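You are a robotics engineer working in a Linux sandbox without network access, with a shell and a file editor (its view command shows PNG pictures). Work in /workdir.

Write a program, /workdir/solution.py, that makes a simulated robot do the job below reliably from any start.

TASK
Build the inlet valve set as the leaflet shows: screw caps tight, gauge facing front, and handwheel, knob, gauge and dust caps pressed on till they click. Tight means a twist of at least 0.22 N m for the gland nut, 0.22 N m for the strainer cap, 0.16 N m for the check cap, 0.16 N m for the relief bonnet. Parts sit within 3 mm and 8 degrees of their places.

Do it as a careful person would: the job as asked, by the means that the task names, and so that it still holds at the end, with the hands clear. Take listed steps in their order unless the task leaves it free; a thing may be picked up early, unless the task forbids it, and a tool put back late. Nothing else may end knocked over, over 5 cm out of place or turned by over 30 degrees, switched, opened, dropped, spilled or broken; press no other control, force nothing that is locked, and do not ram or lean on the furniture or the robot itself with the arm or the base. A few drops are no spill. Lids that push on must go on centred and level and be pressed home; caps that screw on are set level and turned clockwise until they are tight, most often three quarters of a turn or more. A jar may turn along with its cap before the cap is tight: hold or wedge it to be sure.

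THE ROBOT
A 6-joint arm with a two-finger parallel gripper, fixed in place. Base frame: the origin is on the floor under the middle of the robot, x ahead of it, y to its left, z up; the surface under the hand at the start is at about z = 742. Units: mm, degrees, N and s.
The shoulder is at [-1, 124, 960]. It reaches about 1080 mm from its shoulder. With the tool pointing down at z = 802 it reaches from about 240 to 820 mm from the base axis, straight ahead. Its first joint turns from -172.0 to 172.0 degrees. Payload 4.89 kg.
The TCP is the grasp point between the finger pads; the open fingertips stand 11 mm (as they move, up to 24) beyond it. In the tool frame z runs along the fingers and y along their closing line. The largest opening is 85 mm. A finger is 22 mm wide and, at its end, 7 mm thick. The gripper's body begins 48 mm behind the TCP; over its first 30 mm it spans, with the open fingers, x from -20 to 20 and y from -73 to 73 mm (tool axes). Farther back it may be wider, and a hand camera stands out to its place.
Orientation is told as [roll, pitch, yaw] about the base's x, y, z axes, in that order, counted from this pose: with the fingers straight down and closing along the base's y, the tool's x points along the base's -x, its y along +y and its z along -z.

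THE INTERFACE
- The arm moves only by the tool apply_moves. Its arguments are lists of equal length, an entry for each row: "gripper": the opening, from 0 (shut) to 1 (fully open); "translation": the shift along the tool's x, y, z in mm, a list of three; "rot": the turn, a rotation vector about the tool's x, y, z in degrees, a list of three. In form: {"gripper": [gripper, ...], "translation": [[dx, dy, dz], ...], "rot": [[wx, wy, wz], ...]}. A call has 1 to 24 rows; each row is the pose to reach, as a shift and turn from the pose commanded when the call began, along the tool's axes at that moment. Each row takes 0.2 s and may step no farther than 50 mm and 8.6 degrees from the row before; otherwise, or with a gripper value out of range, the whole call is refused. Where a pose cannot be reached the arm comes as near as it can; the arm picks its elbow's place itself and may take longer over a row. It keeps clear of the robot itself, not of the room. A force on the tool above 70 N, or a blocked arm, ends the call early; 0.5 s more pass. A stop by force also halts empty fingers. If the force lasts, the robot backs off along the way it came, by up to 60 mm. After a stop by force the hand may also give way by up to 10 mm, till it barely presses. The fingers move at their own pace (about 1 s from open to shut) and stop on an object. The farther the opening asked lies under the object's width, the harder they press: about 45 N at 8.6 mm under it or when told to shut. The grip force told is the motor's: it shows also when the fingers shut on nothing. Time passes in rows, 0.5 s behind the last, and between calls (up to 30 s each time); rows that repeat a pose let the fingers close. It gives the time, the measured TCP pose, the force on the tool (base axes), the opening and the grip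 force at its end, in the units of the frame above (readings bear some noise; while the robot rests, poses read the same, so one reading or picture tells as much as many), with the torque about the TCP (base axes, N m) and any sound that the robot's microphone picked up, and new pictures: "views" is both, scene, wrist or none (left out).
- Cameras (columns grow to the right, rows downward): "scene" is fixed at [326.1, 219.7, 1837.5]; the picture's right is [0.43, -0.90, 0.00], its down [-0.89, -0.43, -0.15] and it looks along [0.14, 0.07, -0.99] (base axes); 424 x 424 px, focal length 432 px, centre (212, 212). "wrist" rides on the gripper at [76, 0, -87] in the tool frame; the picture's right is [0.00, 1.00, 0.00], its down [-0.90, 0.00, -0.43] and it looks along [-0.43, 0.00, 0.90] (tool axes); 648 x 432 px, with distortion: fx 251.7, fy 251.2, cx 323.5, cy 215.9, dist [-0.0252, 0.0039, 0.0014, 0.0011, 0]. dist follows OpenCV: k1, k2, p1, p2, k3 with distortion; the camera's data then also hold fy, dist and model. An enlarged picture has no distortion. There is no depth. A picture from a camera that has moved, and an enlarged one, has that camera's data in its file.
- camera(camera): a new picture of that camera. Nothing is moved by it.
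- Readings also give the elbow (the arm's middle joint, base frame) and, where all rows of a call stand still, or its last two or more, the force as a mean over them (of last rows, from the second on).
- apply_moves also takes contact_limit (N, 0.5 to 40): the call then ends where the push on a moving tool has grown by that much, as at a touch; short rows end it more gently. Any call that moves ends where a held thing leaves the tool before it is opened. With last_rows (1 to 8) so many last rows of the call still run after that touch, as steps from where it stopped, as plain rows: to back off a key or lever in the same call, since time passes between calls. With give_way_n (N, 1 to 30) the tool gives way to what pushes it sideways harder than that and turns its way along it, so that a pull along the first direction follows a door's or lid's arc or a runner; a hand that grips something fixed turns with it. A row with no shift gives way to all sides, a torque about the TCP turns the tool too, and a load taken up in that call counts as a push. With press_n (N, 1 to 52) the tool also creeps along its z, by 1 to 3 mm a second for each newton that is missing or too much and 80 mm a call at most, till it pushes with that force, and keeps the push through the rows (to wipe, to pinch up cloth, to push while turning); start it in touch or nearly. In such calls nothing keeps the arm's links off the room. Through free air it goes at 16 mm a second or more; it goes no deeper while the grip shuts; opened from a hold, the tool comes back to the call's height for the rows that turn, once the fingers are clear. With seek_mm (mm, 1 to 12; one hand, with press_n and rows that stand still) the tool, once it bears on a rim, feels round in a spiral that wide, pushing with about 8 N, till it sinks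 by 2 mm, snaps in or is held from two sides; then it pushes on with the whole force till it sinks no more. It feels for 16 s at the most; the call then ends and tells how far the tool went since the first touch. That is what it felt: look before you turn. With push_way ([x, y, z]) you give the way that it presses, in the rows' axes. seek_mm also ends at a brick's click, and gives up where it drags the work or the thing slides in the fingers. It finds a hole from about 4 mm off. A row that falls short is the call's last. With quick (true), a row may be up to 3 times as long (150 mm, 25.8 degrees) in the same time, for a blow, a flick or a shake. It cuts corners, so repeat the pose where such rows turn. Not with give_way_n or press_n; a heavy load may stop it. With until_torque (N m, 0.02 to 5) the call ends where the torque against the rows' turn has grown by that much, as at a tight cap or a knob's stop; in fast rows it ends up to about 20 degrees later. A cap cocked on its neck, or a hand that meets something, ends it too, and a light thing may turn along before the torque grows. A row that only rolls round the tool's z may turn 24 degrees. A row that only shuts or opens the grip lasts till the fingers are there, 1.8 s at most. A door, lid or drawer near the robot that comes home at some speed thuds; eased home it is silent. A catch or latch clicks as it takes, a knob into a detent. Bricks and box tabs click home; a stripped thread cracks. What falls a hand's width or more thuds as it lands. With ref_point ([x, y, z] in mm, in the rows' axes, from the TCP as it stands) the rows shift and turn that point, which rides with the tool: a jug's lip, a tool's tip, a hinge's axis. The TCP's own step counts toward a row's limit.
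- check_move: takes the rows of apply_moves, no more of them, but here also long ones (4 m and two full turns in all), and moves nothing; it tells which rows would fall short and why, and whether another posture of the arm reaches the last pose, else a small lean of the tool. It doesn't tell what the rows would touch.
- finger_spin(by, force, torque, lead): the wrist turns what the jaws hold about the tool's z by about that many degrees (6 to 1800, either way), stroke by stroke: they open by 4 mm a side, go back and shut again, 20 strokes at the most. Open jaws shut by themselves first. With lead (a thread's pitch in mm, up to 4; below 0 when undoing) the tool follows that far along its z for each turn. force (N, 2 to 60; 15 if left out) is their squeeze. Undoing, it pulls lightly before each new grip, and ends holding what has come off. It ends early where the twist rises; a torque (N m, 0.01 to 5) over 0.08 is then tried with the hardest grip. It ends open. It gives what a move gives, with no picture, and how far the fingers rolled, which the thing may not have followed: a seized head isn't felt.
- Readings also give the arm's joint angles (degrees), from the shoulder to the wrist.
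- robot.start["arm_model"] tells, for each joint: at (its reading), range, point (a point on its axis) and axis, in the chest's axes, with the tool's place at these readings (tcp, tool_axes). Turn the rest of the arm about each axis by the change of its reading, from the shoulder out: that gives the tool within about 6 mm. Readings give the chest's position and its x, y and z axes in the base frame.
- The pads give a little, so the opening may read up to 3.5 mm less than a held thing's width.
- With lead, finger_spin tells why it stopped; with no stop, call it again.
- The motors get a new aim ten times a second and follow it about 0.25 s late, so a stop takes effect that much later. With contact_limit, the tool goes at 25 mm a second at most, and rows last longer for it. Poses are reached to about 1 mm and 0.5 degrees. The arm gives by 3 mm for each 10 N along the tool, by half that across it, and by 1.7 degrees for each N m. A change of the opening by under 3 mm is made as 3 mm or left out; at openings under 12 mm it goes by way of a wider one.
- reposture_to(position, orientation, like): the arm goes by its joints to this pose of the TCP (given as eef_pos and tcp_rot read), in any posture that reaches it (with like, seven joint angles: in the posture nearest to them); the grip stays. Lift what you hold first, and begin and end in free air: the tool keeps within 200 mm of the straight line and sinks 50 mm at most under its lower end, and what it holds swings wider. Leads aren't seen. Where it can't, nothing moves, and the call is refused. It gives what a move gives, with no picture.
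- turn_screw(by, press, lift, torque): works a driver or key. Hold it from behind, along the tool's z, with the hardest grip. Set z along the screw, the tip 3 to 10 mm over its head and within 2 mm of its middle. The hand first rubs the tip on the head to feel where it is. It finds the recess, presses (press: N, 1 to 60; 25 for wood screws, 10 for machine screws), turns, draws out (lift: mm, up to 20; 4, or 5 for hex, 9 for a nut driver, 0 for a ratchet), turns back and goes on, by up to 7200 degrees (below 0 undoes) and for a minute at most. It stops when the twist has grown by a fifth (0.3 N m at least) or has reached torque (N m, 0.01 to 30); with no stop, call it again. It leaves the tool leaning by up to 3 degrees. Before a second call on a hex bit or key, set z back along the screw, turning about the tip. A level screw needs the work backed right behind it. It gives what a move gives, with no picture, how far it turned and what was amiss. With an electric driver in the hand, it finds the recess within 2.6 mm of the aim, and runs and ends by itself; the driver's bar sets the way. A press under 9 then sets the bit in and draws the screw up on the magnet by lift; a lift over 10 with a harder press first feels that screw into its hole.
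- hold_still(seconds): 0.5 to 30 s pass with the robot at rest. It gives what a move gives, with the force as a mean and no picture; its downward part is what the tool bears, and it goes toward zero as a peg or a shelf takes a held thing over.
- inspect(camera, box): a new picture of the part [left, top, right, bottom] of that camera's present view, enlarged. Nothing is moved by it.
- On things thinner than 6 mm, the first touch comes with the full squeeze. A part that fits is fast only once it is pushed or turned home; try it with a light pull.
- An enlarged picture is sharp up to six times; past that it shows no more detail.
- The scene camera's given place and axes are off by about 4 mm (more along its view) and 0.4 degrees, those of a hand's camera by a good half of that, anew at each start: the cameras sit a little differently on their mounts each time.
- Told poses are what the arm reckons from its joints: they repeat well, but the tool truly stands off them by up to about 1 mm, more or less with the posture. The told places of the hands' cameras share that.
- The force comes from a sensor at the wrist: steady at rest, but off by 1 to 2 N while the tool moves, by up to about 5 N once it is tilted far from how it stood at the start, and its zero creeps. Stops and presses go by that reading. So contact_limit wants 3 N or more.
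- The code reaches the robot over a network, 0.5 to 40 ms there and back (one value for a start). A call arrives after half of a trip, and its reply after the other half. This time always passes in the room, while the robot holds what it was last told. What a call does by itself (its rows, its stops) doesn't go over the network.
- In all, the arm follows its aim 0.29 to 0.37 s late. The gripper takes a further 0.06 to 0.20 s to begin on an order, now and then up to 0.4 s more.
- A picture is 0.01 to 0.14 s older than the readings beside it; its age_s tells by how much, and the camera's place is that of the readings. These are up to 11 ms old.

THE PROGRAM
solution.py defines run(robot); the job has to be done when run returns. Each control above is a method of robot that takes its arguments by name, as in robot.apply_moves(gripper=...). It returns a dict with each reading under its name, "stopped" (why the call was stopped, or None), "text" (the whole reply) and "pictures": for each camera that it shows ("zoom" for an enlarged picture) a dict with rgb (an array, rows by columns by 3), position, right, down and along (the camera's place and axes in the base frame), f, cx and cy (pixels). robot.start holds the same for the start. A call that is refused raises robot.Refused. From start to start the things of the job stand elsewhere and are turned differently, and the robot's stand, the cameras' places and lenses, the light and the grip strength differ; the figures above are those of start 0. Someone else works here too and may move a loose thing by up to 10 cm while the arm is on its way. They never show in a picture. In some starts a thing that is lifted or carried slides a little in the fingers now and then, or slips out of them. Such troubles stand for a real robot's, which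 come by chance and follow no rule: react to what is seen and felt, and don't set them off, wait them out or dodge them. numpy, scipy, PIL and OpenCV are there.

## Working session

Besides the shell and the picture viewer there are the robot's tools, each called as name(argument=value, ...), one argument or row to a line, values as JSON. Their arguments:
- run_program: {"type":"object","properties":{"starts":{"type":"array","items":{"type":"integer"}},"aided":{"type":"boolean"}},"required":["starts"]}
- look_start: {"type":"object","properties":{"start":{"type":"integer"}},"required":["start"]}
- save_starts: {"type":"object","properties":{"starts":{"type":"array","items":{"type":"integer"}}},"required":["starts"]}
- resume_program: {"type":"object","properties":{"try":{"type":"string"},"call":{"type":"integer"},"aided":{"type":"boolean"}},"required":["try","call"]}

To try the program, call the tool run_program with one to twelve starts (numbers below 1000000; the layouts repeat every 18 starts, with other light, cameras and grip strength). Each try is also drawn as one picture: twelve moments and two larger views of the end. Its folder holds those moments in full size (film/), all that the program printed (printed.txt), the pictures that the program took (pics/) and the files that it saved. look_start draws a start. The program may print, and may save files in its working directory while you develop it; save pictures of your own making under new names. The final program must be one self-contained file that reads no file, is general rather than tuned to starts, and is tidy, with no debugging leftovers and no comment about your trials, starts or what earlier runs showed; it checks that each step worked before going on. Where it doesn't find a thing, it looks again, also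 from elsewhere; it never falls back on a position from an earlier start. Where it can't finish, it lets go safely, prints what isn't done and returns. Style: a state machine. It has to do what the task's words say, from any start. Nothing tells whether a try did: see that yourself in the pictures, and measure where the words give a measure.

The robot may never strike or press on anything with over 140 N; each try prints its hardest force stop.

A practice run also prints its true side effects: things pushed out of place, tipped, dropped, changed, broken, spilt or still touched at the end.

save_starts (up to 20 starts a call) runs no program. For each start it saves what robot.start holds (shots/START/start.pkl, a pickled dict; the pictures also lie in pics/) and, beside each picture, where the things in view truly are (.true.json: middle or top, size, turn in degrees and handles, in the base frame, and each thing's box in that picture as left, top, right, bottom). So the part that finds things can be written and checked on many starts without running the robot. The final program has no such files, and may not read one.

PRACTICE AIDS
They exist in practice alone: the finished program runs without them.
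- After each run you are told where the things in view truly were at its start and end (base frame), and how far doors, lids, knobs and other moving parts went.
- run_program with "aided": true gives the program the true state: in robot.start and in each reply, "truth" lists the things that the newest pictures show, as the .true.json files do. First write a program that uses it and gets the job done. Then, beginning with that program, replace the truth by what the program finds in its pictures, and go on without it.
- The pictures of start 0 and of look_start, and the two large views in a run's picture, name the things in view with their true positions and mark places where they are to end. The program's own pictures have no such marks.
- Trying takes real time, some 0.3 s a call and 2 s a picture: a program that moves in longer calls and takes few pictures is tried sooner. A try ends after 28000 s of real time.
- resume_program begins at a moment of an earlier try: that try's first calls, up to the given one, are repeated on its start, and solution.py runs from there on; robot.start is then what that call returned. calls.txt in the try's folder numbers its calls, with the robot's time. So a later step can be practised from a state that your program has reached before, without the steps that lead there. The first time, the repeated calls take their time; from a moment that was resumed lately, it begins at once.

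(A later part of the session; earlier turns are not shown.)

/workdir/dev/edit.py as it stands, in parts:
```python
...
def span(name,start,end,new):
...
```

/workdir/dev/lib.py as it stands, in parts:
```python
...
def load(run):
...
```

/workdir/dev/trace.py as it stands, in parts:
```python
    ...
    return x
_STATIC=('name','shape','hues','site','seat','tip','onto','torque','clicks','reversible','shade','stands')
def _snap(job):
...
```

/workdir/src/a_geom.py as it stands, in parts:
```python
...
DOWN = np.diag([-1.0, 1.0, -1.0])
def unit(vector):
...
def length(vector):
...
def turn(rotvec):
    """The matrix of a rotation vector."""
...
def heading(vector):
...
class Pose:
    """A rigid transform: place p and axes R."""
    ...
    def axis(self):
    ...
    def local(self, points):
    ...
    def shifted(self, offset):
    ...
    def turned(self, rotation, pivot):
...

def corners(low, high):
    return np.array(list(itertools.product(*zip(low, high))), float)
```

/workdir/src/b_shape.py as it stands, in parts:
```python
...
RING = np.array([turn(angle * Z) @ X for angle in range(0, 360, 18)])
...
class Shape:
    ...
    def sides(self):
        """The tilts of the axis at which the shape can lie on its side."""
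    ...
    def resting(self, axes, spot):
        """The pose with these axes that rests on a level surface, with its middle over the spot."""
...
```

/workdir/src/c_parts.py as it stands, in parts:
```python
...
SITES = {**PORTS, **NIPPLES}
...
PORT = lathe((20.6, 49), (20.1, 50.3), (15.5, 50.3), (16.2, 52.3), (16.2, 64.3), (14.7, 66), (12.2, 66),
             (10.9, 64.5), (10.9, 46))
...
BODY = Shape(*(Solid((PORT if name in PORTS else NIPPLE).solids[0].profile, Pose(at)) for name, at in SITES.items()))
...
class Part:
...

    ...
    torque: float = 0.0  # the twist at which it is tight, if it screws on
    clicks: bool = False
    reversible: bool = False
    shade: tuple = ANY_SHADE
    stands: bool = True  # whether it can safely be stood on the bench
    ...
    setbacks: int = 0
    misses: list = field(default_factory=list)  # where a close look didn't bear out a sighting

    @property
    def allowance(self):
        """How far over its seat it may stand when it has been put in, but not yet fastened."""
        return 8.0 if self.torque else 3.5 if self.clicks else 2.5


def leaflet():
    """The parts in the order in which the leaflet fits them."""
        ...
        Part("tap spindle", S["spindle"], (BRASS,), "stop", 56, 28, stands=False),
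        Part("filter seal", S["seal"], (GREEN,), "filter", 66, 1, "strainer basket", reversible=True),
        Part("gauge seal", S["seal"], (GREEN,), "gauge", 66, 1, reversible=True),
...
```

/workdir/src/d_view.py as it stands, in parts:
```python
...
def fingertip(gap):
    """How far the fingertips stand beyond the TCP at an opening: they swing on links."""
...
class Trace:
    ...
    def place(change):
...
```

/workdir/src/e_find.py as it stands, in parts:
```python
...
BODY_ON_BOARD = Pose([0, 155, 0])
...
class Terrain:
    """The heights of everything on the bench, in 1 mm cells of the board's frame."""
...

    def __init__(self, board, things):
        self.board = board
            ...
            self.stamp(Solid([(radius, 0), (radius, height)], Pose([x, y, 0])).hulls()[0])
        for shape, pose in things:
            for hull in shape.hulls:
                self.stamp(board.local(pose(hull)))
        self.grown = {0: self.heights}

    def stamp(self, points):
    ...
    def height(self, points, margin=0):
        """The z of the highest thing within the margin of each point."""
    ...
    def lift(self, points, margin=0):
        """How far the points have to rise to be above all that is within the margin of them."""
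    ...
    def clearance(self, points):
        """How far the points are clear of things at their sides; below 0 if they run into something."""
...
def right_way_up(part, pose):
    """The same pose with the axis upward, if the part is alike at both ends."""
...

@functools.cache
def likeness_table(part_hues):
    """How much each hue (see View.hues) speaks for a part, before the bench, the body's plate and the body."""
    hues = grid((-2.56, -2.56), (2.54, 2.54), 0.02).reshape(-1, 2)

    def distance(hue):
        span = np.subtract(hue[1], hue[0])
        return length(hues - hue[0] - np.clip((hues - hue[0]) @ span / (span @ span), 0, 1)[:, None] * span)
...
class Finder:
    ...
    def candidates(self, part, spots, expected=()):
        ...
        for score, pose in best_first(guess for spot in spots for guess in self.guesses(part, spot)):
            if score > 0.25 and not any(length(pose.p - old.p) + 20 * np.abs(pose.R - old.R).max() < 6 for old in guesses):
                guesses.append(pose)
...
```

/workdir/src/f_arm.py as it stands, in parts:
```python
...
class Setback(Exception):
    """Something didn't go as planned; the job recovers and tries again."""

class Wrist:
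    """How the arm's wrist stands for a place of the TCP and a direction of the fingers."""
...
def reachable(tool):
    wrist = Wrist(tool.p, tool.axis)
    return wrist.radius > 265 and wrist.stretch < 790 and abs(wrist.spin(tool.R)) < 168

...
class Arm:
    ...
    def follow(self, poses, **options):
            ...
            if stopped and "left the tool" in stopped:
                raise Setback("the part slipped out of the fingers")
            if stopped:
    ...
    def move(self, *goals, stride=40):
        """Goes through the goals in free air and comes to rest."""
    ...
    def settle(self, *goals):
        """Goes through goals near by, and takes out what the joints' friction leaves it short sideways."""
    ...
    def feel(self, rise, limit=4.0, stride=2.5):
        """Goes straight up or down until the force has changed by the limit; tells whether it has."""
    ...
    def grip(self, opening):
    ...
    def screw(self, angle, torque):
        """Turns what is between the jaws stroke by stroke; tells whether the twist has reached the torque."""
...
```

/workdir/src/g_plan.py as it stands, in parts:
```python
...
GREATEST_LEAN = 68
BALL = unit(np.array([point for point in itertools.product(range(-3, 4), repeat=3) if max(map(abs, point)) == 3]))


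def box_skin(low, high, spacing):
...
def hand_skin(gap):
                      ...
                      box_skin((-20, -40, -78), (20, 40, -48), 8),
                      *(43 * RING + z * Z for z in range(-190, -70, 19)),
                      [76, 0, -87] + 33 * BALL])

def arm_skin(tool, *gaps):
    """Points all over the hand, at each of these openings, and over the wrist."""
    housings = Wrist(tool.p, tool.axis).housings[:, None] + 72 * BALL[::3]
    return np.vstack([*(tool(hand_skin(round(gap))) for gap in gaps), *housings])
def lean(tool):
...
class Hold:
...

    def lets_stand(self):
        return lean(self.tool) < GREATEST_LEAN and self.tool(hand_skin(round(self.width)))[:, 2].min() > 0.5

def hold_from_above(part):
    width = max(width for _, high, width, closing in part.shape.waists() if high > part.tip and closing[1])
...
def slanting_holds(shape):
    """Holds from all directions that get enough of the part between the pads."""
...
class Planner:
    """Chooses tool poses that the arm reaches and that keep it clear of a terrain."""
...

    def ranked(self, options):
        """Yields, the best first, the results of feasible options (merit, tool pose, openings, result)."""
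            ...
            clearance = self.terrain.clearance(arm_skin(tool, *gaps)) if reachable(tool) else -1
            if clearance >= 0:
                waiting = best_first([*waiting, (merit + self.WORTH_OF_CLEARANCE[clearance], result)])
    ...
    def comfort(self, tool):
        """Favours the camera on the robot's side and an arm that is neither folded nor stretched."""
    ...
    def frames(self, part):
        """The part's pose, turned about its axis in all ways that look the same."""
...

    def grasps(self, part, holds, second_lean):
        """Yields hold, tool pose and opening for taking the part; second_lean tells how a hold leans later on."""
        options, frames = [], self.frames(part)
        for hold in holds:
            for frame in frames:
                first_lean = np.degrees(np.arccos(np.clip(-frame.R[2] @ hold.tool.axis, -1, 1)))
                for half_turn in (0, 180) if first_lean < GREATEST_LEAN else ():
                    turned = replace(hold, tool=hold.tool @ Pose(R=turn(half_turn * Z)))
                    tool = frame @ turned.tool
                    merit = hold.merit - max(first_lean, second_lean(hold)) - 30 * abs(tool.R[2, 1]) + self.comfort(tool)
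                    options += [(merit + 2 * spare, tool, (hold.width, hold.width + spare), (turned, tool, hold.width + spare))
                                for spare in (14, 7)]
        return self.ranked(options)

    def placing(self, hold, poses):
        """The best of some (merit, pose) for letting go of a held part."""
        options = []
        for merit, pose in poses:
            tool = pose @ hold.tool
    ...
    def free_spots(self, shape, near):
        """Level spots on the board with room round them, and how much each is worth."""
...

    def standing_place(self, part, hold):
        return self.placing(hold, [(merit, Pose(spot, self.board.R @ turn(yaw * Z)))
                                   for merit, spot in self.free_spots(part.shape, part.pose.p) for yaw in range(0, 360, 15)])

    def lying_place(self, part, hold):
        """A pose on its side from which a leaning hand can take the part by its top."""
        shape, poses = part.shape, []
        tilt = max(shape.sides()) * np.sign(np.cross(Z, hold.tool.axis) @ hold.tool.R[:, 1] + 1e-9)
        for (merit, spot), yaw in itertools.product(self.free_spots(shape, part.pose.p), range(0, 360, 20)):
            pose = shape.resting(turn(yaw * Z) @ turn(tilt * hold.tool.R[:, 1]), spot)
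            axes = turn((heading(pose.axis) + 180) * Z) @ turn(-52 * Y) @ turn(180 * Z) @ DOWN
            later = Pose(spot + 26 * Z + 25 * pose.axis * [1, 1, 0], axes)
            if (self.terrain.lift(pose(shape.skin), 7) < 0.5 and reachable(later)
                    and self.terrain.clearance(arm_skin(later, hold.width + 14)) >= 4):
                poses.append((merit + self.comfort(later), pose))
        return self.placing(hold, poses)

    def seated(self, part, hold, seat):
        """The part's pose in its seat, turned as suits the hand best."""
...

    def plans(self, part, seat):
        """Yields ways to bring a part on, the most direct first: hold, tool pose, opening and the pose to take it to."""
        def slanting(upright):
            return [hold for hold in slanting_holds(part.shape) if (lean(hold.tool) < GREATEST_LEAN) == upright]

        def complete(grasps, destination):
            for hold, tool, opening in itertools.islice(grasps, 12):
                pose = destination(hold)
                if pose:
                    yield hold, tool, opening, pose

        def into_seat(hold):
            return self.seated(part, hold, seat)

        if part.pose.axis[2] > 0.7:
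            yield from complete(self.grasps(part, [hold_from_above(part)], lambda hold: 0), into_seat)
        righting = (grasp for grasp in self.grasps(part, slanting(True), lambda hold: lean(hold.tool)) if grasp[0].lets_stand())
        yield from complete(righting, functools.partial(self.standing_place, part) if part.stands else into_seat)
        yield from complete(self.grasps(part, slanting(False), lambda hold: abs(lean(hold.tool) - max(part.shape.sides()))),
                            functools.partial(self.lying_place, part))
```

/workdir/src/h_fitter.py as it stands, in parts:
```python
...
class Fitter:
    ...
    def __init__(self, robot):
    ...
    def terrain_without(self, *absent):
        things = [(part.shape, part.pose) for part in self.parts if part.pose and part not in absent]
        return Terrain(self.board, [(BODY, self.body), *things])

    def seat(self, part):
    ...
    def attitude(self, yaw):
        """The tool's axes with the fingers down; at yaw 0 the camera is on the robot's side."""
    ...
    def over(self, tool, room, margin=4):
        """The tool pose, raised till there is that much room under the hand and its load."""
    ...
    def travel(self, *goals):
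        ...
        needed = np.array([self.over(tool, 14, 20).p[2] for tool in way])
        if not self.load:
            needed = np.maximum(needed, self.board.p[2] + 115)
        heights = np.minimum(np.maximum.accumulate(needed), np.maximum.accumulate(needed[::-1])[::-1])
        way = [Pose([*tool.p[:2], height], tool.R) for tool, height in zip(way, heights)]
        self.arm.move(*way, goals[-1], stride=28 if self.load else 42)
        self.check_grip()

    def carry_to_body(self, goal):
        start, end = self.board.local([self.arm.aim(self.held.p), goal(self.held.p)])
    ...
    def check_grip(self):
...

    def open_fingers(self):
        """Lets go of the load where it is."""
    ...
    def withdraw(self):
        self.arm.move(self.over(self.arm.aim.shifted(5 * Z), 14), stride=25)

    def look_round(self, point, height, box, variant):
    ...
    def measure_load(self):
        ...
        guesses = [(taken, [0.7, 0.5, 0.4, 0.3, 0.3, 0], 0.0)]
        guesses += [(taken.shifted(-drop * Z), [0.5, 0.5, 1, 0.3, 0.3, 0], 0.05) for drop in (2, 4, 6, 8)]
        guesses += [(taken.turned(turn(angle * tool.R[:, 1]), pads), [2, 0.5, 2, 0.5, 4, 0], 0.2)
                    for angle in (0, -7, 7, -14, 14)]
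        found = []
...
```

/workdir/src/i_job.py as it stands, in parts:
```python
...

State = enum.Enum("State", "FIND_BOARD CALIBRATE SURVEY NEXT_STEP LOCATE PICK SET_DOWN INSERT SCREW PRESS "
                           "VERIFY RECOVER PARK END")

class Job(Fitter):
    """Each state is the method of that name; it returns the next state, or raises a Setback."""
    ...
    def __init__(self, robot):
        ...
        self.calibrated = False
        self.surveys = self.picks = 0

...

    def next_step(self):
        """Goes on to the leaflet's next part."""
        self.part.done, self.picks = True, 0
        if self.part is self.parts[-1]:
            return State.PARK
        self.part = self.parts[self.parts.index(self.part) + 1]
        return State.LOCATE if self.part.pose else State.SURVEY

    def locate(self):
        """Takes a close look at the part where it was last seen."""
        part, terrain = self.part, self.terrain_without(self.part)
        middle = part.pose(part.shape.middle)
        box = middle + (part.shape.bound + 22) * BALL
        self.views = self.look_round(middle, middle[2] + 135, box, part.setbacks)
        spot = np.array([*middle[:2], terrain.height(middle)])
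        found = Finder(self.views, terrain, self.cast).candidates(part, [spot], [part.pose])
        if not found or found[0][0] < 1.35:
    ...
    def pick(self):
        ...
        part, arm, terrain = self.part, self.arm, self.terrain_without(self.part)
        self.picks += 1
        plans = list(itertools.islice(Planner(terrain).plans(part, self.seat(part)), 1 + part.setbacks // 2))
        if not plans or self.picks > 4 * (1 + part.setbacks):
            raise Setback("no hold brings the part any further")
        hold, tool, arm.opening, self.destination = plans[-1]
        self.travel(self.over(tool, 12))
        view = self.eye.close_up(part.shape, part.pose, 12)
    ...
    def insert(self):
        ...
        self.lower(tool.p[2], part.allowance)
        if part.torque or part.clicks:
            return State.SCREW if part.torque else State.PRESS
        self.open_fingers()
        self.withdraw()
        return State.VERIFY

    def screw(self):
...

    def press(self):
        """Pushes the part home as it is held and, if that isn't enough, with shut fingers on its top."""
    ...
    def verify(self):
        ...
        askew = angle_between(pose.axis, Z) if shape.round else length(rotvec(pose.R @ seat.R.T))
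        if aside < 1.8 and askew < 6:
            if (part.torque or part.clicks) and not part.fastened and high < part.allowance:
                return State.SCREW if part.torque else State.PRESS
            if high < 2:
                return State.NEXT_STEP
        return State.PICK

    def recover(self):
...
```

View /workdir/pics/m.png

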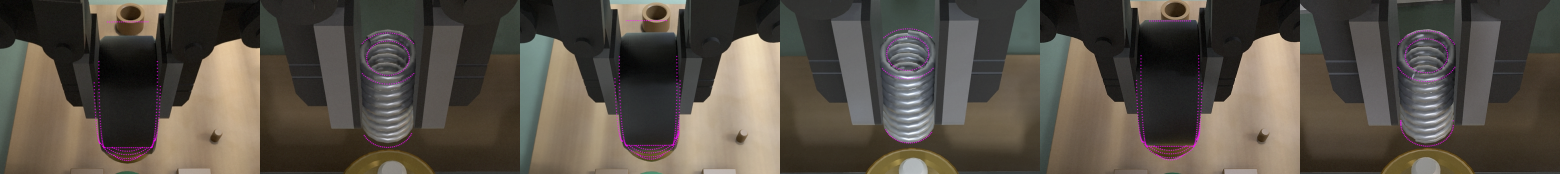

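```bash
cd /workdir && cat > /tmp/e2.py <<'E'
from dev.edit import *
sub('h_','''        guesses += [(taken.shifted(-drop * Z), [0.5, 0.5, 1, 0.3, 0.3, 0], 0.05) for drop in (2, 4, 6, 8)]
        guesses += [(taken.turned(turn(angle * tool.R[:, 1]), pads), [2, 0.5, 2, 0.5, 4, 0], 0.2)
''','''        guesses += [(taken.shifted(-drop * Z), [0.5, 0.5, 1, 0.3, 0.3, 0], 0.06) for drop in (-2, 2, 4, 6, 8, 10)]
        guesses += [(taken.turned(turn(angle * tool.R[:, 1]), pads), [2, 0.5, 2, 0.5, 4, 0], 0.22 if angle else 0.15)
''',
'''        things = [(part.shape, part.pose) for part in self.parts if part.pose and part not in absent]
        return Terrain(self.board, [(BODY, self.body), *things])
''','''        """The bench with the body and the fitted parts in full detail, and a plain hull round each loose part."""
        hulls = list(self.body(BODY.hulls))
        for part in self.parts:
            if part.pose and part not in absent:
                hulls += map(part.pose, part.shape.hulls if part.done else [part.shape.skin])
        return Terrain(self.board, hulls)
''')
sub('e_','def __init__(self, board, things):','def __init__(self, board, hulls):',
'''        for shape, pose in things:
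            for hull in shape.hulls:
                self.stamp(board.local(pose(hull)))
''','''        for hull in hulls:
            self.stamp(board.local(hull))
''')
sub('f_','wrist.radius > 265 and wrist.stretch < 790 and','wrist.radius > 265 and 160 < wrist.stretch < 790 and')
sub('g_','''BALL = unit(np.array([point for point in itertools.product(range(-3, 4), repeat=3) if max(map(abs, point)) == 3]))

''','''
''',
'''@functools.cache
def hand_skin(gap):''','''@functools.cache
def ball_skin(radius):
    return radius * unit(box_skin([-radius] * 3, [radius] * 3, 13))


@functools.cache
def hand_skin(gap):''',
'''                      *(43 * RING + z * Z for z in range(-190, -70, 19)),
                      [76, 0, -87] + 33 * BALL])''','''                      *(53 * RING + z * Z for z in range(-190, -70, 10)),
                      [76, 0, -87] + ball_skin(33)])''',
'''[:, None] + 72 * BALL[::3]''','''[:, None] + ball_skin(72)[ball_skin(72)[:, 2] < 10]''')
sub('i_','box = middle + (part.shape.bound + 22) * BALL','box = middle + ball_skin(part.shape.bound + 22)')
E
./py /tmp/e2.py; grep -n "BALL\|Terrain(" src/* dev/*.py; cat dev/t_plan.py; grep -h "left the tool" runs/*/trace.txt | cut -c1-330
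```

```text
src/h_fitter.py:31:        return Terrain(self.board, hulls)
dev/lib.py:64:    return B,V,Terrain(B,[(BODY,body)]),cast
dev/t_plan.py:12:            T=Terrain(B,[(BODY,body)]+[(o.shape,o.pose) for o in parts if o is not p])
from dev.lib import *
P=pickle.load(open('dev/poses.pkl','rb'))
for i in [int(a) for a in sys.argv[1:]] or STARTS:
    poses,B=P[i]; B=Pose(*B); body=B@BODY_ON_BOARD
    parts=leaflet()
    for p,q in zip(parts,poses): p.pose=Pose(*q)
    print('start',i,i%18)
    for p in parts:
        seat=body@Pose(SITES[p.site]+p.seat*Z)
        for k in range(4):
            t0=time.time()
            T=Terrain(B,[(BODY,body)]+[(o.shape,o.pose) for o in parts if o is not p])
            plan=next(Planner(T).plans(p,seat),None)
            if plan is None: print('  NO PLAN',p.name,B.local(p.pose.p),p.pose.axis@B.R); p.pose=seat; break
            hold,tool,op,dest=plan; end=dest@hold.tool
            final=length(dest.p-seat.p)<1
            c1,c2=T.clearance(arm_skin(tool,hold.width,op)),T.clearance(arm_skin(end,hold.width,hold.width+12))
            if not hold.from_above or c1<7 or (c2<4 and i==STARTS[0]):
                print('  %-15s at %s ax %s lean %.0f/%.0f yaw %.0f/%.0f merit %.0f w %.0f/%.0f hold %s cl %d/%d dest %s %.1fs'%(p.name,np.round(B.local(p.pose.p)),p.pose.axis@B.R,lean(tool),lean(end),wrap(heading(-tool.R[:,0]@B.R)-90),wrap(heading(-end.R[:,0]@B.R)-90),hold.merit,hold.width,op,np.round(hold.tool.p),c1,c2,np.round(B.local(dest.p)),time.time()-t0))
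            p.pose=dest
            if final: break
   # 675 apply  [-0.3, -64.7, 92.7] 30.9 F [-0.5, -0.9, -0.8] Tz 0.0 gap 16.7 0.0 {'stopped': 'stopped in row 7: the held thing left the tool; the commanded pose is now the measured one'}
   # 65 apply  [-193.4, -125.6, 75.9] -4.0 F [0.0, -0.9, -0.2] Tz 0.01 gap 11.2 0.0 {'stopped': 'stopped in row 18: the held thing left the tool; the commanded pose is now the measured one'}
   # 117 apply  [-65.2, 0.1, 116.5] 57.6 F [-0.2, 0.1, -0.4] Tz -0.03 gap 24.8 0.0 {'stopped': 'stopped in row 5: the held thing left the tool; the commanded pose is now the measured one'}
   # 119 apply  [-64.6, 0.7, 117.5] 36.8 F [0.6, -0.2, -0.9] Tz -0.01 gap 24.4 0.1 {'stopped': 'stopped in row 6: the held thing left the tool; the commanded pose is now the measured one'}
```

```bash
cd /workdir && cat > /tmp/e3.py <<'E'
from dev.edit import *
sub('/workdir/dev/lib.py','Terrain(B,[(BODY,body)])','Terrain(B,body(BODY.hulls))')
sub('/workdir/dev/t_plan.py','T=Terrain(B,[(BODY,body)]+[(o.shape,o.pose) for o in parts if o is not p])','j=Job.__new__(Job); j.parts,j.body,j.board=parts,body,B; T=j.terrain_without(p)',
 'if final: break','if final: p.done=True; break')
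sub('/workdir/dev/trace.py',"'clicks',","'clicks','snug',")
sub('c_','''    clicks: bool = False
''','''    clicks: bool = False
    snug: bool = False  # whether it hugs the part that it goes onto, and has to be slid down
''','''    misses: list = field(default_factory=list)  # where a close look didn't bear out a sighting
''','''    misses: list = field(default_factory=list)  # where a close look didn't bear out a sighting
    fumbles: list = field(default_factory=list)  # the tool poses at which picking it has failed
''','return 8.0 if self.torque else 3.5 if self.clicks else 2.5','return 15.0 if self.snug else 8.0 if self.torque else 3.5 if self.clicks else 2.5')
sub('f_','''class Wrist:''','''class Slip(Setback):
    """The robot has felt a thing leave its fingers."""


class Wrist:''','raise Setback("the part slipped out of the fingers")','raise Slip("the part slipped out of the fingers")')
sub('h_','''        self.arm.move(self.over(self.arm.aim.shifted(5 * Z), 14), stride=25)
''','''        """Takes the empty hand straight up. Leaving a thing that both fingers touched may feel like a slip."""
        goal = self.over(self.arm.aim.shifted(5 * Z), 14)
        try:
            self.arm.move(goal, stride=25)
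        except Slip:
            self.arm.move(goal, stride=25)
''')
span('g_','    def grasps(self','    def placing','''    def grasps(self, part, holds, second_lean):
        """Yields hold, tool pose and opening for taking the part; second_lean tells how a hold leans later on."""
        options = []
        for hold, frame, half_turn in itertools.product(holds, self.frames(part), (0, 180)):
            first_lean = np.degrees(np.arccos(np.clip(-frame.R[2] @ hold.tool.axis, -1, 1)))
            if first_lean >= GREATEST_LEAN:
                continue
            hold = replace(hold, tool=hold.tool @ Pose(R=turn(half_turn * Z)))
            tool = frame @ hold.tool
            fumbles = sum(alike(tool, other, 16) for other in part.fumbles)
            merit = hold.merit + self.comfort(tool) - max(first_lean, second_lean(hold))
            merit -= 30 * abs(tool.R[2, 1]) + 15 * fumbles
            for spare in (14, 7) if fumbles < 3 else ():
                opening = hold.width + spare
                options.append((merit + 2 * spare, tool, (hold.width, opening), (hold, tool, opening)))
        return self.ranked(options)

''')
span('g_','    def lying_place','    def seated','''    def lying_place(self, part, hold):
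        """A pose on its side from which a leaning hand can take the part by its top."""
        shape, poses = part.shape, []
        tilt = 90 * np.sign(np.cross(Z, hold.tool.axis) @ hold.tool.R[:, 1] + 1e-9)
        for (merit, spot), yaw in itertools.product(self.free_spots(shape, part.pose.p), range(0, 360, 20)):
            pose = shape.resting(turn(yaw * Z) @ turn(tilt * hold.tool.R[:, 1]), spot)
            later = [Pose(spot + 22 * Z + 25 * pose.axis, turn(heading(pose.axis) * Z) @ turn(slant * Y) @ DOWN)
                     for slant in (58, 45)]
            if self.terrain.lift(pose(shape.skin), 7) < 0.5 and all(
                    reachable(tool) and self.terrain.clearance(arm_skin(tool, hold.width + 14)) >= 4 for tool in later):
                poses.append((merit + self.comfort(later[0]), pose))
        return self.placing(hold, poses)

''')
span('g_','        righting = (grasp','\n\n\n' if False else None,'''        righting = self.grasps(part, slanting(True), lambda hold: lean(hold.tool))
        yield from complete((grasp for grasp in righting if grasp[0].lets_stand()),
                            functools.partial(self.standing_place, part) if part.stands else into_seat)
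        yield from complete(self.grasps(part, slanting(False), lambda hold: abs(lean(hold.tool) - 90)),
                            functools.partial(self.lying_place, part))


''')
sub('a_','''def corners(low, high):''','''def alike(pose, other, tolerance):
    """Whether a thing of a hand's breadth would lie within the tolerance of itself in the two poses."""
    return length(pose.p - other.p) + 40 * np.abs(pose.R - other.R).max() < tolerance


def corners(low, high):''')
sub('e_','''not any(length(pose.p - old.p) + 20 * np.abs(pose.R - old.R).max() < 6 for old in guesses)''','''not any(alike(pose, other, 11) for other in guesses)''')
sub('i_','''        plans = list(itertools.islice(Planner(terrain).plans(part, self.seat(part)), 1 + part.setbacks // 2))
        if not plans or self.picks > 4 * (1 + part.setbacks):
            raise Setback("no hold brings the part any further")
        hold, tool, arm.opening, self.destination = plans[-1]
''','''        plan = next(Planner(terrain).plans(part, self.seat(part)), None)
        if not plan or self.picks > 4 * (1 + part.setbacks):
            raise Setback("no hold brings the part any further")
        hold, tool, arm.opening, self.destination = plan
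        part.fumbles.append(tool)
''','''        self.check_grip()
        return State.INSERT if''','''        self.check_grip()
        part.fumbles.pop()
        return State.INSERT if''')
E
./py /tmp/e3.py; grep -n "alike" src/*.py | cut -c1-140
```

```text
src/a_geom.py:93:def alike(pose, other, tolerance):
src/e_find.py:145:    """The same pose with the axis upward, if the part is alike at both ends."""
src/e_find.py:242:            alike = [sample(self.likeness(view, part), view.project(points)) for view in self.views]
src/e_find.py:243:            alike = (seen * alike).sum(0) / np.maximum(seen.sum(0), 1.5)
src/e_find.py:244:            peak = np.maximum(peak, ndimage.gaussian_filter(alike, 1.4) - ndimage.gaussian_filter(alike, 7))
src/e_find.py:266:                for small, alike, offsets in frames:
src/e_find.py:269:                    scores = scores + sample(cv2.matchTemplate(alike, template, cv2.TM_CCORR), offsets)[0] / len(frames)
src/e_find.py:295:        alike, tones = patch.cut(self.likeness(view, part)), patch.cut(view.tones(view.blur(pose.p)))
src/e_find.py:296:        contrast = alike[inside].mean() - alike[band].mean()
src/e_find.py:317:            if score > 0.25 and not any(alike(pose, other, 11) for other in guesses):
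src/g_plan.py:118:            fumbles = sum(alike(tool, other, 16) for other in part.fumbles)
```

```bash
cd /workdir && cat > /tmp/e4.py <<'E'
from dev.edit import *
sub('a_','''def alike(pose, other, tolerance):
    """Whether a thing of a hand's breadth would lie within the tolerance of itself in the two poses."""
    return length(pose.p - other.p) + 40 * np.abs''','''def similar(pose, other, tolerance):
    """Whether a small thing would lie within about the tolerance of itself in the two poses."""
    return length(pose.p - other.p) + 20 * np.abs''')
sub('e_','alike(pose, other, 11)','similar(pose, other, 6)')
sub('g_','alike(tool, other, 16)','similar(tool, other, 10)')
sub('c_','"strainer basket", reversible=True)','"strainer basket", snug=True, reversible=True)')
span('i_','State = enum.Enum','class Job','''State = enum.Enum("State", "FIND_BOARD CALIBRATE SURVEY NEXT_STEP LOCATE PICK SET_DOWN INSERT "
                           "RELEASE SLIDE SCREW UNSCREW PRESS VERIFY RECOVER PARK END")


def finishing(part):
    """The state that brings a part home once it has been put in."""
    return State.SLIDE if part.snug else State.SCREW if part.torque else State.PRESS if part.clicks else State.RELEASE


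''')
span('i_','    def next_step','    def locate','''    def next_step(self):
        """Goes on to the leaflet's next part, after another look at the loose one that it will cover."""
        finished = self.part
        finished.done, self.picks = True, 0
        self.terrain = self.terrain_without()
        waiting = [part for part in self.parts if not part.done]
        if not waiting:
            return State.PARK
        beneath = [part for part in self.parts if part.done and part.site == waiting[0].site]
        if beneath and beneath[-1] is not finished and not beneath[-1].fastened:
            self.part, beneath[-1].done = beneath[-1], False
            return State.VERIFY
        self.part = waiting[0]
        return State.LOCATE if self.part.pose else State.SURVEY

''')
sub('i_','''        if part.torque or part.clicks:
            return State.SCREW if part.torque else State.PRESS
        self.open_fingers()
        self.withdraw()
        return State.VERIFY
''','''        return finishing(part)

    def release(self):
        """Lets go of a part that lies loosely in its place."""
        self.open_fingers()
        self.withdraw()
        return State.VERIFY

    def slide(self):
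        """Slides a ring down the part that it hugs, with the fingertips astride that part."""
        part, arm = self.part, self.arm
        if self.load:
            self.release()
        arm.grip(2 * length(part.shape.bore[0]) + 3)
        level = self.seat(part).p[2] + part.shape.height + fingertip(arm.gap)
        tool = self.over(Pose([*part.pose.p[:2], level], self.attitude(0)), 4)
        self.travel(tool)
        arm.settle(tool)
        arm.feel(level - tool.p[2], limit=6, stride=2)
        self.push(35, arm.pose.p[2] - level)
        self.withdraw()
        return State.VERIFY
''','''        if not self.load:
            tool = Pose(part.pose.p + hold.tool.p, self.attitude(0))
            arm.opening = hold.width + 12
            self.travel(self.over(tool, 8))
            self.take(part, hold, tool)
        foot''','''        if not self.load:
            self.take_again(part)
        foot''','''    def press(self):''','''    def unscrew(self):
        """Undoes a cap that has jammed short of its seat, to set it on anew."""
        part, arm = self.part, self.arm
        self.take_again(part)
        self.open_fingers()
        arm.screw(-1440, 1.0)
        arm.grip(hold_from_above(part).width + 12)
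        part.fastened = False
        self.withdraw()
        raise Setback("the cap had jammed short of its seat")

    def press(self):''','''        if aside < 1.8 and askew < 6:
            if (part.torque or part.clicks) and not part.fastened and high < part.allowance:
                return State.SCREW if part.torque else State.PRESS
            if high < 2:
                return State.NEXT_STEP
        return State.PICK
''','''        lined_up = aside < 1.8 and askew < 6
        if lined_up and high < 2 and (part.fastened or not (part.torque or part.clicks)):
            return State.NEXT_STEP
        if part.torque and part.fastened:
            return State.UNSCREW
        self.attempts += 1
        if lined_up and high < part.allowance and self.attempts % 3 and finishing(part) is not State.RELEASE:
            return finishing(part)
        return State.PICK
''','self.surveys = self.picks = 0','self.surveys = self.attempts = 0','finished.done, self.picks =','finished.done, self.attempts =','self.picks += 1','self.attempts += 1','self.picks > 4 *','self.attempts > 6 *')
sub('h_','''    def open_fingers(self):''','''    def take_again(self, part):
        """Grips a part where it has been put in."""
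        hold = hold_from_above(part)
        tool = Pose(part.pose.p + hold.tool.p, self.attitude(0))
        self.arm.opening = hold.width + 12
        self.travel(self.over(tool, 8))
        self.take(part, hold, tool)

    def open_fingers(self):''')
E
./py /tmp/e4.py; time ./py dev/t_plan.py | cut -c1-170 | grep -E "start|NO PLAN|lean [1-9]|/[1-9][0-9] yaw" | head -60
```

```text
start 18 0
  NO PLAN relief piston [370.39 -90.42  -0.66] [-0.07 -0.99 -0.16]
  NO PLAN tap spindle [ -59.61 -101.38    1.79] [-0.01 -0.98 -0.22]
  NO PLAN check spring [-163.63  290.43   35.67] [ 0.31 -0.95  0.  ]
  relief bonnet   at [ 296. -155.   10.] ax [ 0.85  0.52 -0.13] lean 48/50 yaw -59/15 merit 23 w 30/44 hold [12.  0. 42.] cl 12/12 dest [300.  60.   0.] 3.0s
start 20 2
  relief bonnet   at [176.  34.  22.] ax [-0.48 -0.87 -0.13] lean 48/50 yaw -29/45 merit 22 w 30/44 hold [15.  0. 45.] cl 12/12 dest [285.  60.   0.] 1.8s
start 22 4
  relief bonnet   at [403.  89.  13.] ax [-0.99 -0.17  0.03] lean 45/45 yaw -94/60 merit 12 w 30/44 hold [-19.   0.  47.] cl 7/12 dest [300.  60.   0.] 2.4s
start 26 8
  NO PLAN tap spindle [-408.2    96.36    1.97] [-0.97 -0.09 -0.22]
  relief bonnet   at [ 35. -99.   8.] ax [0.71 0.68 0.16] lean 41/40 yaw -46/-120 merit 21 w 30/44 hold [12.  0. 47.] cl 12/12 dest [-15. -30.   0.] 1.9s
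start 29 11
  NO PLAN relief piston [419.41 -34.22  -1.02] [ 0.99  0.04 -0.16]
  relief bonnet   at [242. 151.  20.] ax [ 0.92 -0.39 -0.11] lean 35/65 yaw 74/-90 merit 14 w 39/53 hold [17.  0. 21.] cl 0/12 dest [ 45. -30.   0.] 3.9s
start 30 12
  NO PLAN check poppet [-374.16  -96.16    0.8 ] [-0.02 -0.96 -0.28]
  relief piston   at [328. -91.  -1.] ax [-0.05 -0.99 -0.16] lean 44/55 yaw -3/15 merit 15 w 8/22 hold [20.  0. 34.] cl 12/12 dest [255. -30.   0.] 1.3s
  relief bonnet   at [ 191. -114.   10.] ax [-0.99 -0.1  -0.13] lean 48/50 yaw 96/60 merit 23 w 30/44 hold [12.  0. 42.] cl 12/12 dest [45. 30.  0.] 1.6s
start 31 13
  relief piston   at [136. -89.  -1.] ax [-0.01 -0.99 -0.16] lean 34/65 yaw -1/-105 merit 20 w 8/22 hold [21.  0. 31.] cl 12/12 dest [150. -30.   0.] 1.3s
  NO PLAN tap spindle [-409.52  -64.73    1.73] [-0.97  0.15 -0.22]
  relief spring   at [254. -73.  -5.] ax [ 0.02 -1.    0.  ] lean 45/45 yaw 1/0 merit 14 w 16/30 hold [19.  0. 29.] cl 12/12 dest [150. -30.   0.] 1.2s
  relief bonnet   at [251. 128.  21.] ax [ 0.08 -0.99 -0.13] lean 48/50 yaw -175/15 merit 23 w 30/44 hold [12.  0. 42.] cl 12/12 dest [285.  60.   0.] 1.7s
start 32 14
  relief piston   at [148. -94.  -0.] ax [ 0.02 -0.99 -0.16] lean 44/55 yaw 1/45 merit 15 w 8/22 hold [20.  0. 34.] cl 12/12 dest [150. -30.   0.] 1.4s
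  relief bonnet   at [ 311. -117.    8.] ax [-0.35  0.93  0.14] lean 42/40 yaw 21/0 merit 21 w 30/44 hold [12.  0. 47.] cl 12/12 dest [300.  60.   0.] 1.9s
start 33 15
  NO PLAN check poppet [-400.23   94.59   -1.48] [-1.    0.04  0.  ]
  relief bonnet   at [190. -17.  21.] ax [-0.82 -0.56 -0.11] lean 47/50 yaw -56/0 merit 23 w 30/44 hold [12.  0. 42.] cl 12/12 dest [ 45. -30.   0.] 1.7s
start 34 16
  relief bonnet   at [ 196. -155.   10.] ax [ 0.98  0.15 -0.13] lean 48/50 yaw -81/60 merit 23 w 30/44 hold [12.  0. 42.] cl 12/12 dest [ 45. -30.   0.] 1.6s
real	2m9.514s
user	2m8.024s
sys	0m0.473s
```

```bash
cd /workdir && cat > /tmp/e5.py <<'E'
from dev.edit import *
sub('g_','spot + 22 * Z + 25','spot + 26 * Z + 25',
'def ranked(self, options):','def ranked(self, options, room=0):','if clearance >= 0:','if clearance >= room:',
'def grasps(self, part, holds, second_lean):','def grasps(self, part, holds, second_lean, room=0):',
'''(hold, tool, opening)))
        return self.ranked(options)''','''(hold, tool, opening)))
        return self.ranked(options, room)''','lambda hold: lean(hold.tool))','lambda hold: lean(hold.tool), room=2)')
E
./py /tmp/e5.py; cat > dev/t_mc.py <<'E'
from dev.lib import *
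P=pickle.load(open('dev/poses.pkl','rb')); rng=np.random.default_rng(int(sys.argv[1])); N=int(sys.argv[2])
for idx in [int(a) for a in sys.argv[3:]] or range(18):
    res={}
    for tilt in [0,*leaflet()[idx].shape.sides(),180]:
      for rep in range(N):
        poses,B=P[rng.choice(STARTS)]; B=Pose(*B); body=B@BODY_ON_BOARD; parts=leaflet()
        for k,(p,q) in enumerate(zip(parts,poses)):
            p.pose=Pose(*q)
            if k<idx: p.pose=body@Pose(SITES[p.site]+p.seat*Z); p.done=True
        p=parts[idx]; j=Job.__new__(Job); j.parts,j.body,j.board=parts,body,B; T=j.terrain_without(p); seat=j.seat(p)
        if tilt==180 and p.reversible or tilt==0 and rep>1: continue
        while 1:
            spot=B([rng.uniform(-400,400),rng.uniform(-150,100),0]); spot[2]=T.height(spot)
            p.pose=p.shape.resting(turn(rng.uniform(0,360)*Z)@turn(tilt*X),spot)
            if spot[2]<B.p[2]+.5 and T.lift(p.pose(p.shape.bulk))<.5: break
        p.pose=right_way_up(p,p.pose); s=''
        for k in range(5):
            plan=next(Planner(T).plans(p,seat),None)
            if plan is None: s+='X%s'%np.round(B.local(p.pose.p)[:2]).astype(int); break
            p.pose=right_way_up(p,plan[3]); final=length(p.pose.p-seat.p)<1
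            s+='i' if final else 'u' if p.pose.axis[2]>.7 else 'l'
            if final: break
        res.setdefault(round(tilt),[]).append(s)
    print(p.name,'|'.join(' %d: %s '%(t,' '.join(r)) for t,r in res.items()),flush=True)
E
(./py dev/t_plan.py | cut -c1-170 | grep -E "NO PLAN|cl [02]/" > /tmp/plan.txt &) ; time ./py dev/t_mc.py 0 4; cat /tmp/plan.txt
```

```text
seat bush  0: i i | 90: ui ui ui lui 
strainer basket  0: i i | 90: ui ui ui ui | 180: X[ 138 -100] lui X[-60   5] X[359 -35] 
check poppet  0: i i | 106: lui lui ui lui | 90: ui ui ui ui | 180: lui lui lui lui 
relief piston  0: i i | 99: ui ui lui lui | 180: lui X[-202 -115] X[-266  -51] X[49 -5] 
tap spindle  0: i i | 103: i i i i | 90: i i i i | 180: X[247 -28] X[-254   91] X[ 331 -134] X[-95 -69] 
filter seal  0: i i | 90: lllll lllll lllll lllll 
gauge seal  0: i i | 90: lllll lllll lllll lllll 
check spring  0: i i | 90: ui ui ui ui 
relief spring  0: i i | 90: ui ui ui X[-35 -83] 
spring collar  0: i i | 90: lllll lllll lllll lllll 
gland nut  0: i i | 90: ui ui ui ui | 180: lui lui lui lui 
strainer cap  0: i i | 111: ui ui ui ui | 90: ui ui ui ui | 180: lui lui lui lui 
check cap  0: i i | 110: lui ui ui lui | 90: ui ui ui ui | 180: lui lui lui lui 
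relief bonnet  0: i i | 98: ui ui ui ui | 90: ui ui ui ui | 180: lui lui lui lui 
handwheel  0: i i | 87: ui ui ui ui | 180: lui lui lui lui 
test knob  0: i i | 113: lui lui lui ui | 88: lui ui lui ui | 180: lui lui lui lui 
pressure gauge  0: i i | -94: ui ui ui lui | 94: ui ui ui ui | 180: lui lui lui lui 
blue dust cap  0: i i | 90: ui ui ui ui | 180: X[ 55 -24] X[-338   42] X[-78 -27] X[-103 -138] 
  seat bush       at [-28. -83. -12.] ax [0. 0. 1.] lean 0/0 yaw 0/0 merit 0 w 21/35 hold [ 0.  0. 34.] cl 0/-1 dest [-132.  155.   48.] 0.1s
real	8m39.639s
user	8m36.736s
sys	0m0.412s
```

```bash
cd /workdir && cat > /tmp/e6.py <<'E'
from dev.edit import *
span('g_','    def lets_stand','def hold_from_above','''    def overhang(self, pose):
        """How far the hand would reach under the level z = 0 with the part in this pose."""
        return max(0.5 - (pose @ self.tool)(hand_skin(round(self.width)))[:, 2].min(), 0)

    def laying(self):
        """The quarter turn that lays the part on its side with the hand above it."""
        closing = self.tool.R[:, 1]
        return turn(90 * np.sign(np.cross(Z, self.tool.axis) @ closing + 1e-9) * closing)


''')
span('g_','    def standing_place','            later = [','''    def standing_place(self, part, hold):
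        """An upright pose on the board, or as near over it as the fingers allow."""
        rise = hold.overhang(Pose()) * 1.1 * Z
        options = itertools.product(self.free_spots(part.shape, part.pose.p), range(0, 360, 15))
        return self.placing(hold, [(merit, Pose(spot + rise, turn(yaw * Z))) for (merit, spot), yaw in options])

    def lying_place(self, part, hold):
        """A pose on its side from which a leaning hand can take the part by its top."""
        shape, poses = part.shape, []
        for (merit, spot), yaw in itertools.product(self.free_spots(shape, part.pose.p), range(0, 360, 20)):
            pose = shape.resting(turn(yaw * Z) @ hold.laying(), spot)
''')
span('g_','    def plans(self',None,'''    def plans(self, part, seat):
        """Yields ways to bring a part on, the most direct first: hold, tool pose, opening and where to take it."""
        shape = part.shape
        harmless_fall = 10 if shape.height < shape.radius else 0

        def slanting(upright):
            return [hold for hold in slanting_holds(shape) if (lean(hold.tool) < GREATEST_LEAN) == upright]

        def complete(grasps, destination):
            for hold, tool, opening in itertools.islice(grasps, 12):
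                pose = destination(part, hold)
                if pose:
                    yield hold, tool, opening, pose

        into_seat = functools.partial(self.seated, seat=seat)
        if part.pose.axis[2] > 0.7:
            yield from complete(self.grasps(part, [hold_from_above(part)], 0), into_seat)
        righting = [hold for hold in slanting(True) if hold.overhang(Pose()) <= harmless_fall]
        yield from complete(self.grasps(part, righting, 0, room=2), self.standing_place if part.stands else into_seat)
        laying = [hold for hold in slanting(False) if not hold.overhang(shape.resting(hold.laying(), 0 * Z))]
        yield from complete(self.grasps(part, laying, 90), self.lying_place)


''')
sub('g_','''    def grasps(self, part, holds, second_lean, room=0):
        """Yields hold, tool pose and opening for taking the part; second_lean tells how a hold leans later on."""''','''    def grasps(self, part, holds, tilt, room=0):
        """Yields hold, tool pose and opening for taking a part that is to be set down at this tilt."""''','second_lean(hold))','abs(lean(hold.tool) - tilt))')
E
./py /tmp/e6.py; (./py dev/t_mc.py 1 3 1 3 4 17 > /tmp/mc.txt &) ; time ./py dev/t_mc.py 1 3 5 9 14 15; sleep 30; cat /tmp/mc.txt
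```

```text
filter seal  0: i i | 90: ui ui ui 
spring collar  0: ui i | 90: X[87 82] ui lui 
handwheel  0: i i | 87: ui ui ui | 180: lui lui lui 
test knob  0: i i | 113: ui ui lui | 88: ui ui ui | 180: lui lui lui 
strainer basket  0: i i | 90: ui ui ui | 180: lui lui lui 
relief piston  0: i i | 99: ui ui ui | 180: lui lui lui 
tap spindle  0: i i | 103: li i i | 90: i i i | 180: li li li 
blue dust cap  0: i i | 90: ui ui ui | 180: lui lui lui 
real	0m37.163s
user	0m36.831s
sys	0m0.139s
```

```bash
cd /workdir && cat > dev/hook_cock.py <<'E'
_TILT={'gland nut':5,'strainer cap':8,'check cap':11,'relief bonnet':14}
def _HOOK(job,st):
    name=job.part.name; arm=job.arm
    job.stack=lambda part:[(PORT,job.body@Pose(SITES[part.site]))]
    if st is State.LOCATE and name=='handwheel': raise _Halt
    if st is State.LOCATE and name not in _TILT: job.part.fastened=True; return State.NEXT_STEP
    if st is State.INSERT and _TILT[name]:
        def lower(level,allowance):
            del job.lower
            arm.move(arm.aim.shifted(5*Z).turned(turn(_TILT[name]*arm.aim.R[:,0]),arm.aim(job.held.p)+8*Z))
            arm.feel(-30,limit=5,stride=2); _TILT[name]=0
        job.lower=lower
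E
./build hook=dev/hook_cock.py
```

```text
(no output)
```

run_program(
  starts=[4,5],
  aided=true,
)

```text
start 4: the program ran to its end; ended at 681 s after 186 calls; force stops 0; side effects: none; picture: runs/017_start4/film.png
truly, at the start (base frame, mm): seat bush middle [361.0, 509.0, 754.0], turned -96.0 degrees; tap spindle middle [485.0, 516.0, 772.0], turned -36.0 degrees; strainer basket middle [550.0, 552.0, 763.0], turned 68.0 degrees; fibre seal middle [531.0, 390.0, 757.0], turned -53.0 degrees; fibre seal middle [651.0, 229.0, 757.0], turned -53.0 degrees; check poppet middle [530.0, 329.0, 763.0], turned -87.0 degrees; check spring middle [509.0, 473.0, 760.0], turned -169.0 degrees; relief piston middle [740.0, -45.0, 760.0], turned -166.0 degrees; relief spring middle [744.0, 198.0, 762.0], turned 161.0 degrees; spring collar middle [834.0, 235.0, 759.0], turned -53.0 degrees; gland nut middle [431.0, 371.0, 754.0], turned 18.0 degrees; tap handwheel middle [505.0, 676.0, 753.0], turned -53.0 degrees; strainer cap middle [547.0, 619.0, 764.0], turned -53.0 degrees; check cap middle [603.0, 289.0, 765.0], turned -134.0 degrees; relief bonnet middle [880.0, 61.0, 760.0], turned -53.0 degrees; test knob middle [798.0, 33.0, 754.0], turned -53.0 degrees
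truly, at the end (base frame, mm): seat bush middle [361.0, 509.0, 754.0], turned -96.0 degrees; tap spindle middle [485.0, 516.0, 772.0], turned -36.0 degrees; strainer basket middle [550.0, 552.0, 763.0], turned 68.0 degrees; fibre seal middle [531.0, 390.0, 757.0], turned -53.0 degrees; fibre seal middle [651.0, 229.0, 757.0], turned -53.0 degrees; check poppet middle [531.0, 329.0, 763.0], turned -87.0 degrees; check spring middle [509.0, 473.0, 760.0], turned -169.0 degrees; relief piston middle [740.0, -45.0, 760.0], turned -166.0 degrees; relief spring middle [744.0, 198.0, 762.0], turned 161.0 degrees; spring collar middle [834.0, 235.0, 759.0], turned -53.0 degrees; gland nut middle [637.0, 508.0, 812.0], turned -71.0 degrees; tap handwheel middle [505.0, 676.0, 753.0], turned -53.0 degrees; strainer cap middle [676.0, 455.0, 816.0], turned -142.0 degrees; check cap middle [716.0, 402.0, 817.0], turned 160.0 degrees; relief bonnet middle [755.0, 349.0, 829.0], turned 5.0 degrees; test knob middle [798.0, 33.0, 754.0], turned -53.0 degrees

start 5: the program ran to its end; ended at 744 s after 230 calls; force stops 0; side effects: none; picture: runs/017_start5/film.png
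truly, at the start (base frame, mm): seat bush middle [419.0, 267.0, 756.0], turned 145.0 degrees; tap spindle middle [216.0, 397.0, 762.0], turned 1.0 degrees; strainer basket middle [386.0, 441.0, 765.0], turned 166.0 degrees; fibre seal middle [381.0, 385.0, 760.0], turned -38.0 degrees; fibre seal middle [538.0, 262.0, 760.0], turned -38.0 degrees; check poppet middle [415.0, 355.0, 765.0], turned 151.0 degrees; check spring middle [418.0, 414.0, 762.0], turned -42.0 degrees; relief piston middle [655.0, 93.0, 774.0], turned 126.0 degrees; relief spring middle [503.0, 236.0, 765.0], turned -64.0 degrees; spring collar middle [713.0, 316.0, 761.0], turned -38.0 degrees; gland nut middle [102.0, 492.0, 756.0], turned 143.0 degrees; tap handwheel middle [279.0, 653.0, 755.0], turned -38.0 degrees; strainer cap middle [334.0, 610.0, 767.0], turned -38.0 degrees; check cap middle [459.0, 323.0, 767.0], turned -38.0 degrees; relief bonnet middle [759.0, 192.0, 766.0], turned -35.0 degrees; test knob middle [725.0, 93.0, 756.0], turned -2.0 degrees
truly, at the end (base frame, mm): seat bush middle [420.0, 267.0, 756.0], turned 145.0 degrees; tap spindle middle [216.0, 397.0, 762.0], turned 1.0 degrees; strainer basket middle [386.0, 441.0, 765.0], turned 166.0 degrees; fibre seal middle [381.0, 385.0, 760.0], turned -38.0 degrees; fibre seal middle [538.0, 262.0, 760.0], turned -38.0 degrees; check poppet middle [415.0, 356.0, 765.0], turned 151.0 degrees; check spring middle [418.0, 414.0, 762.0], turned -42.0 degrees; relief piston middle [655.0, 93.0, 774.0], turned 126.0 degrees; relief spring middle [503.0, 236.0, 765.0], turned -64.0 degrees; spring collar middle [713.0, 316.0, 761.0], turned -38.0 degrees; gland nut middle [451.0, 527.0, 814.0], turned 83.0 degrees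; tap handwheel middle [279.0, 653.0, 755.0], turned -38.0 degrees; strainer cap middle [503.0, 487.0, 818.0], turned -120.0 degrees; check cap middle [555.0, 446.0, 819.0], turned -132.0 degrees; relief bonnet middle [607.0, 405.0, 832.0], turned 118.0 degrees; test knob middle [725.0, 93.0, 756.0], turned -2.0 degrees
relief bonnet, PICK: the part has moved
```

```bash
cd /workdir && ./tr 017_start4 "== SCREW" "== NEXT" 170 | grep -E "==|finge|press_n|presence"; grep -c UNSCREW runs/017*/trace.txt
```

```text
== SCREW gland nut #70 t=116 
 # 71 press_n: 8 until_torque: 0.3 -131.6 2.5 90.9 -53.4 F -5.6 -2.2 8.4 gap 40.0 34.7 
 # 75 finge by: 1080 force: 25 torque: 0.31 lead: 1.7 -131.9 0.3 87.9 -123.3 F -0.1 0.0 -0.4 gap 60.5 0.1 fingers rolled: 970.0 strokes: 6
 # 76 finge by: 1080 force: 25 torque: 0.31 lead: 1.7 -131.8 0.2 88.2 -10.4 F 0.5 -0.2 0.2 gap 60.0 0.1 stopped: the twist at the wrist rose to the torque asked for finge
== VERIFY gland nut #78 t=223 -131.7 -0.3 57.1 ax 0.2 4.8 85.1
 presence 1.42 80 82 -132. 0.1 51.3 ax-0. 0.4 89.6
 presence 1.42 80 82 -132. 0.1 51.2 ax-0. 0.5 89.5
 presence 1.43 80 82 -132. 0. 51.3 ax-0. 0.6 89.4
 presence 1.42 80 82 -132. 0. 51.3 ax-0. 0.5 89.5
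 presence 1.42 80 82 -132. 0. 51.3 ax-0. 0.5 89.5
== NEXT_STEP gland nut #82 t=228 -132. 0.1 51.3 ax-0. 0.4 89.6
== SCREW strainer cap #100 t=258 
 # 101 press_n: 8 until_torque: 0.3 -65.8 5.6 105.4 -53.5 F -6.2 -1.1 9.3 gap 29.9 37.7 
 # 105 finge by: 1080 force: 25 torque: 0.31 lead: 1.7 -66.0 0.7 102.2 -122.7 F 0.2 -0.3 -0.2 gap 44.4 0.1 fingers rolled: 970.0 strokes: 6
 # 106 finge by: 1080 force: 25 torque: 0.31 lead: 1.7 -65.6 0.4 102.2 -10.7 F 0.4 -0.1 -1.2 gap 44.4 0.0 stopped: the twist at the wrist rose to the torque asked for fin
== VERIFY strainer cap #108 t=361 -66.1 -0.6 58.5 ax 0.3 7.9 82.1
 presence 1.59 110 112 -65.9 -0.1 51.8 ax-0. 0.3 89.7
 presence 1.59 110 112 -65.9 -0.1 51.9 ax-0. 0.4 89.6
 presence 1.59 110 112 -65.8 -0.1 51.9 ax-0.1 0.3 89.6
 presence 1.59 110 112 -65.8 -0.1 51.9 ax-0.1 0.3 89.7
 presence 1.20 110 112 -66. 0.1 58.3 ax 0.2 -0.4 89.6
== NEXT_STEP strainer cap #112 t=366 -65.9 -0.1 51.8 ax-0. 0.3 89.7
== SCREW check cap #128 t=392 
 # 129 press_n: 8 until_torque: 0.3 0.6 9.1 106.0 -53.2 F -1.1 0.7 6.7 gap 25.5 38.3 
 # 132 finge by: 1080 force: 25 torque: 0.25 lead: 1.7 -0.0 0.1 99.6 -133.5 F -0.1 0.2 -1.0 gap 39.1 0.1 fingers rolled: 980.0 strokes: 6
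 # 133 finge by: 1080 force: 25 torque: 0.25 lead: 1.7 0.3 0.2 99.9 -56.9 F 0.4 -0.4 -0.9 gap 39.6 0.1 stopped: the twist at the wrist rose to the torque asked for finger
== VERIFY check cap #135 t=494 0.6 0.3 59. ax-0. 10.8 79.2
 presence 1.65 137 139 0.1 0.2 51.9 ax-0.1 0.2 89.7
 presence 1.64 137 139 0.1 0.2 51.9 ax-0.1 0.3 89.7
 presence 1.65 137 139 0.1 0.2 51.9 ax-0.1 0.2 89.7
 presence 1.65 137 139 0.1 0.2 52. ax-0.1 0.2 89.7
 presence 1.65 137 139 0.1 0.1 52. ax-0.1 0.2 89.7
== NEXT_STEP check cap #139 t=500 0.1 0.2 51.9 ax-0.1 0.2 89.7
== SCREW relief bonnet #174 t=570 
 # 175 press_n: 8 until_torque: 0.3 67.7 12.9 110.6 -52.8 F -2.8 2.3 7.7 gap 29.9 32.6 
 # 179 finge by: 1080 force: 25 torque: 0.25 lead: 1.7 66.1 0.3 109.3 -132.4 F 0.3 -0.2 0.1 gap 44.9 0.1 fingers rolled: 980.0 strokes: 6
 # 180 finge by: 1080 force: 25 torque: 0.25 lead: 1.7 66.3 0.3 109.2 -49.3 F 0.5 0.6 0.4 gap 44.9 0.1 stopped: the twist at the wrist rose to the torque asked for finger
== VERIFY relief bonnet #182 t=675 67.4 0.4 59.5 ax 0.4 13.9 76.1
 presence 1.33 184 186 66. 0.1 51.4 ax 0.1 0.1 89.8
 presence 1.33 184 186 65.9 0.1 51.4 ax 0.2 0.1 89.8
 presence 1.32 184 186 65.9 0. 51.5 ax 0.2 0.1 89.8
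 presence 1.32 184 186 65.9 0. 51.5 ax 0.2 0.1 89.8
 presence 1.32 184 186 65.9 0. 51.6 ax 0.2 0.1 89.8
== NEXT_STEP relief bonnet #186 t=681 66. 0.1 51.4 ax 0.1 0.1 89.8
runs/017_start4/trace.txt:0
runs/017_start5/trace.txt:0
```

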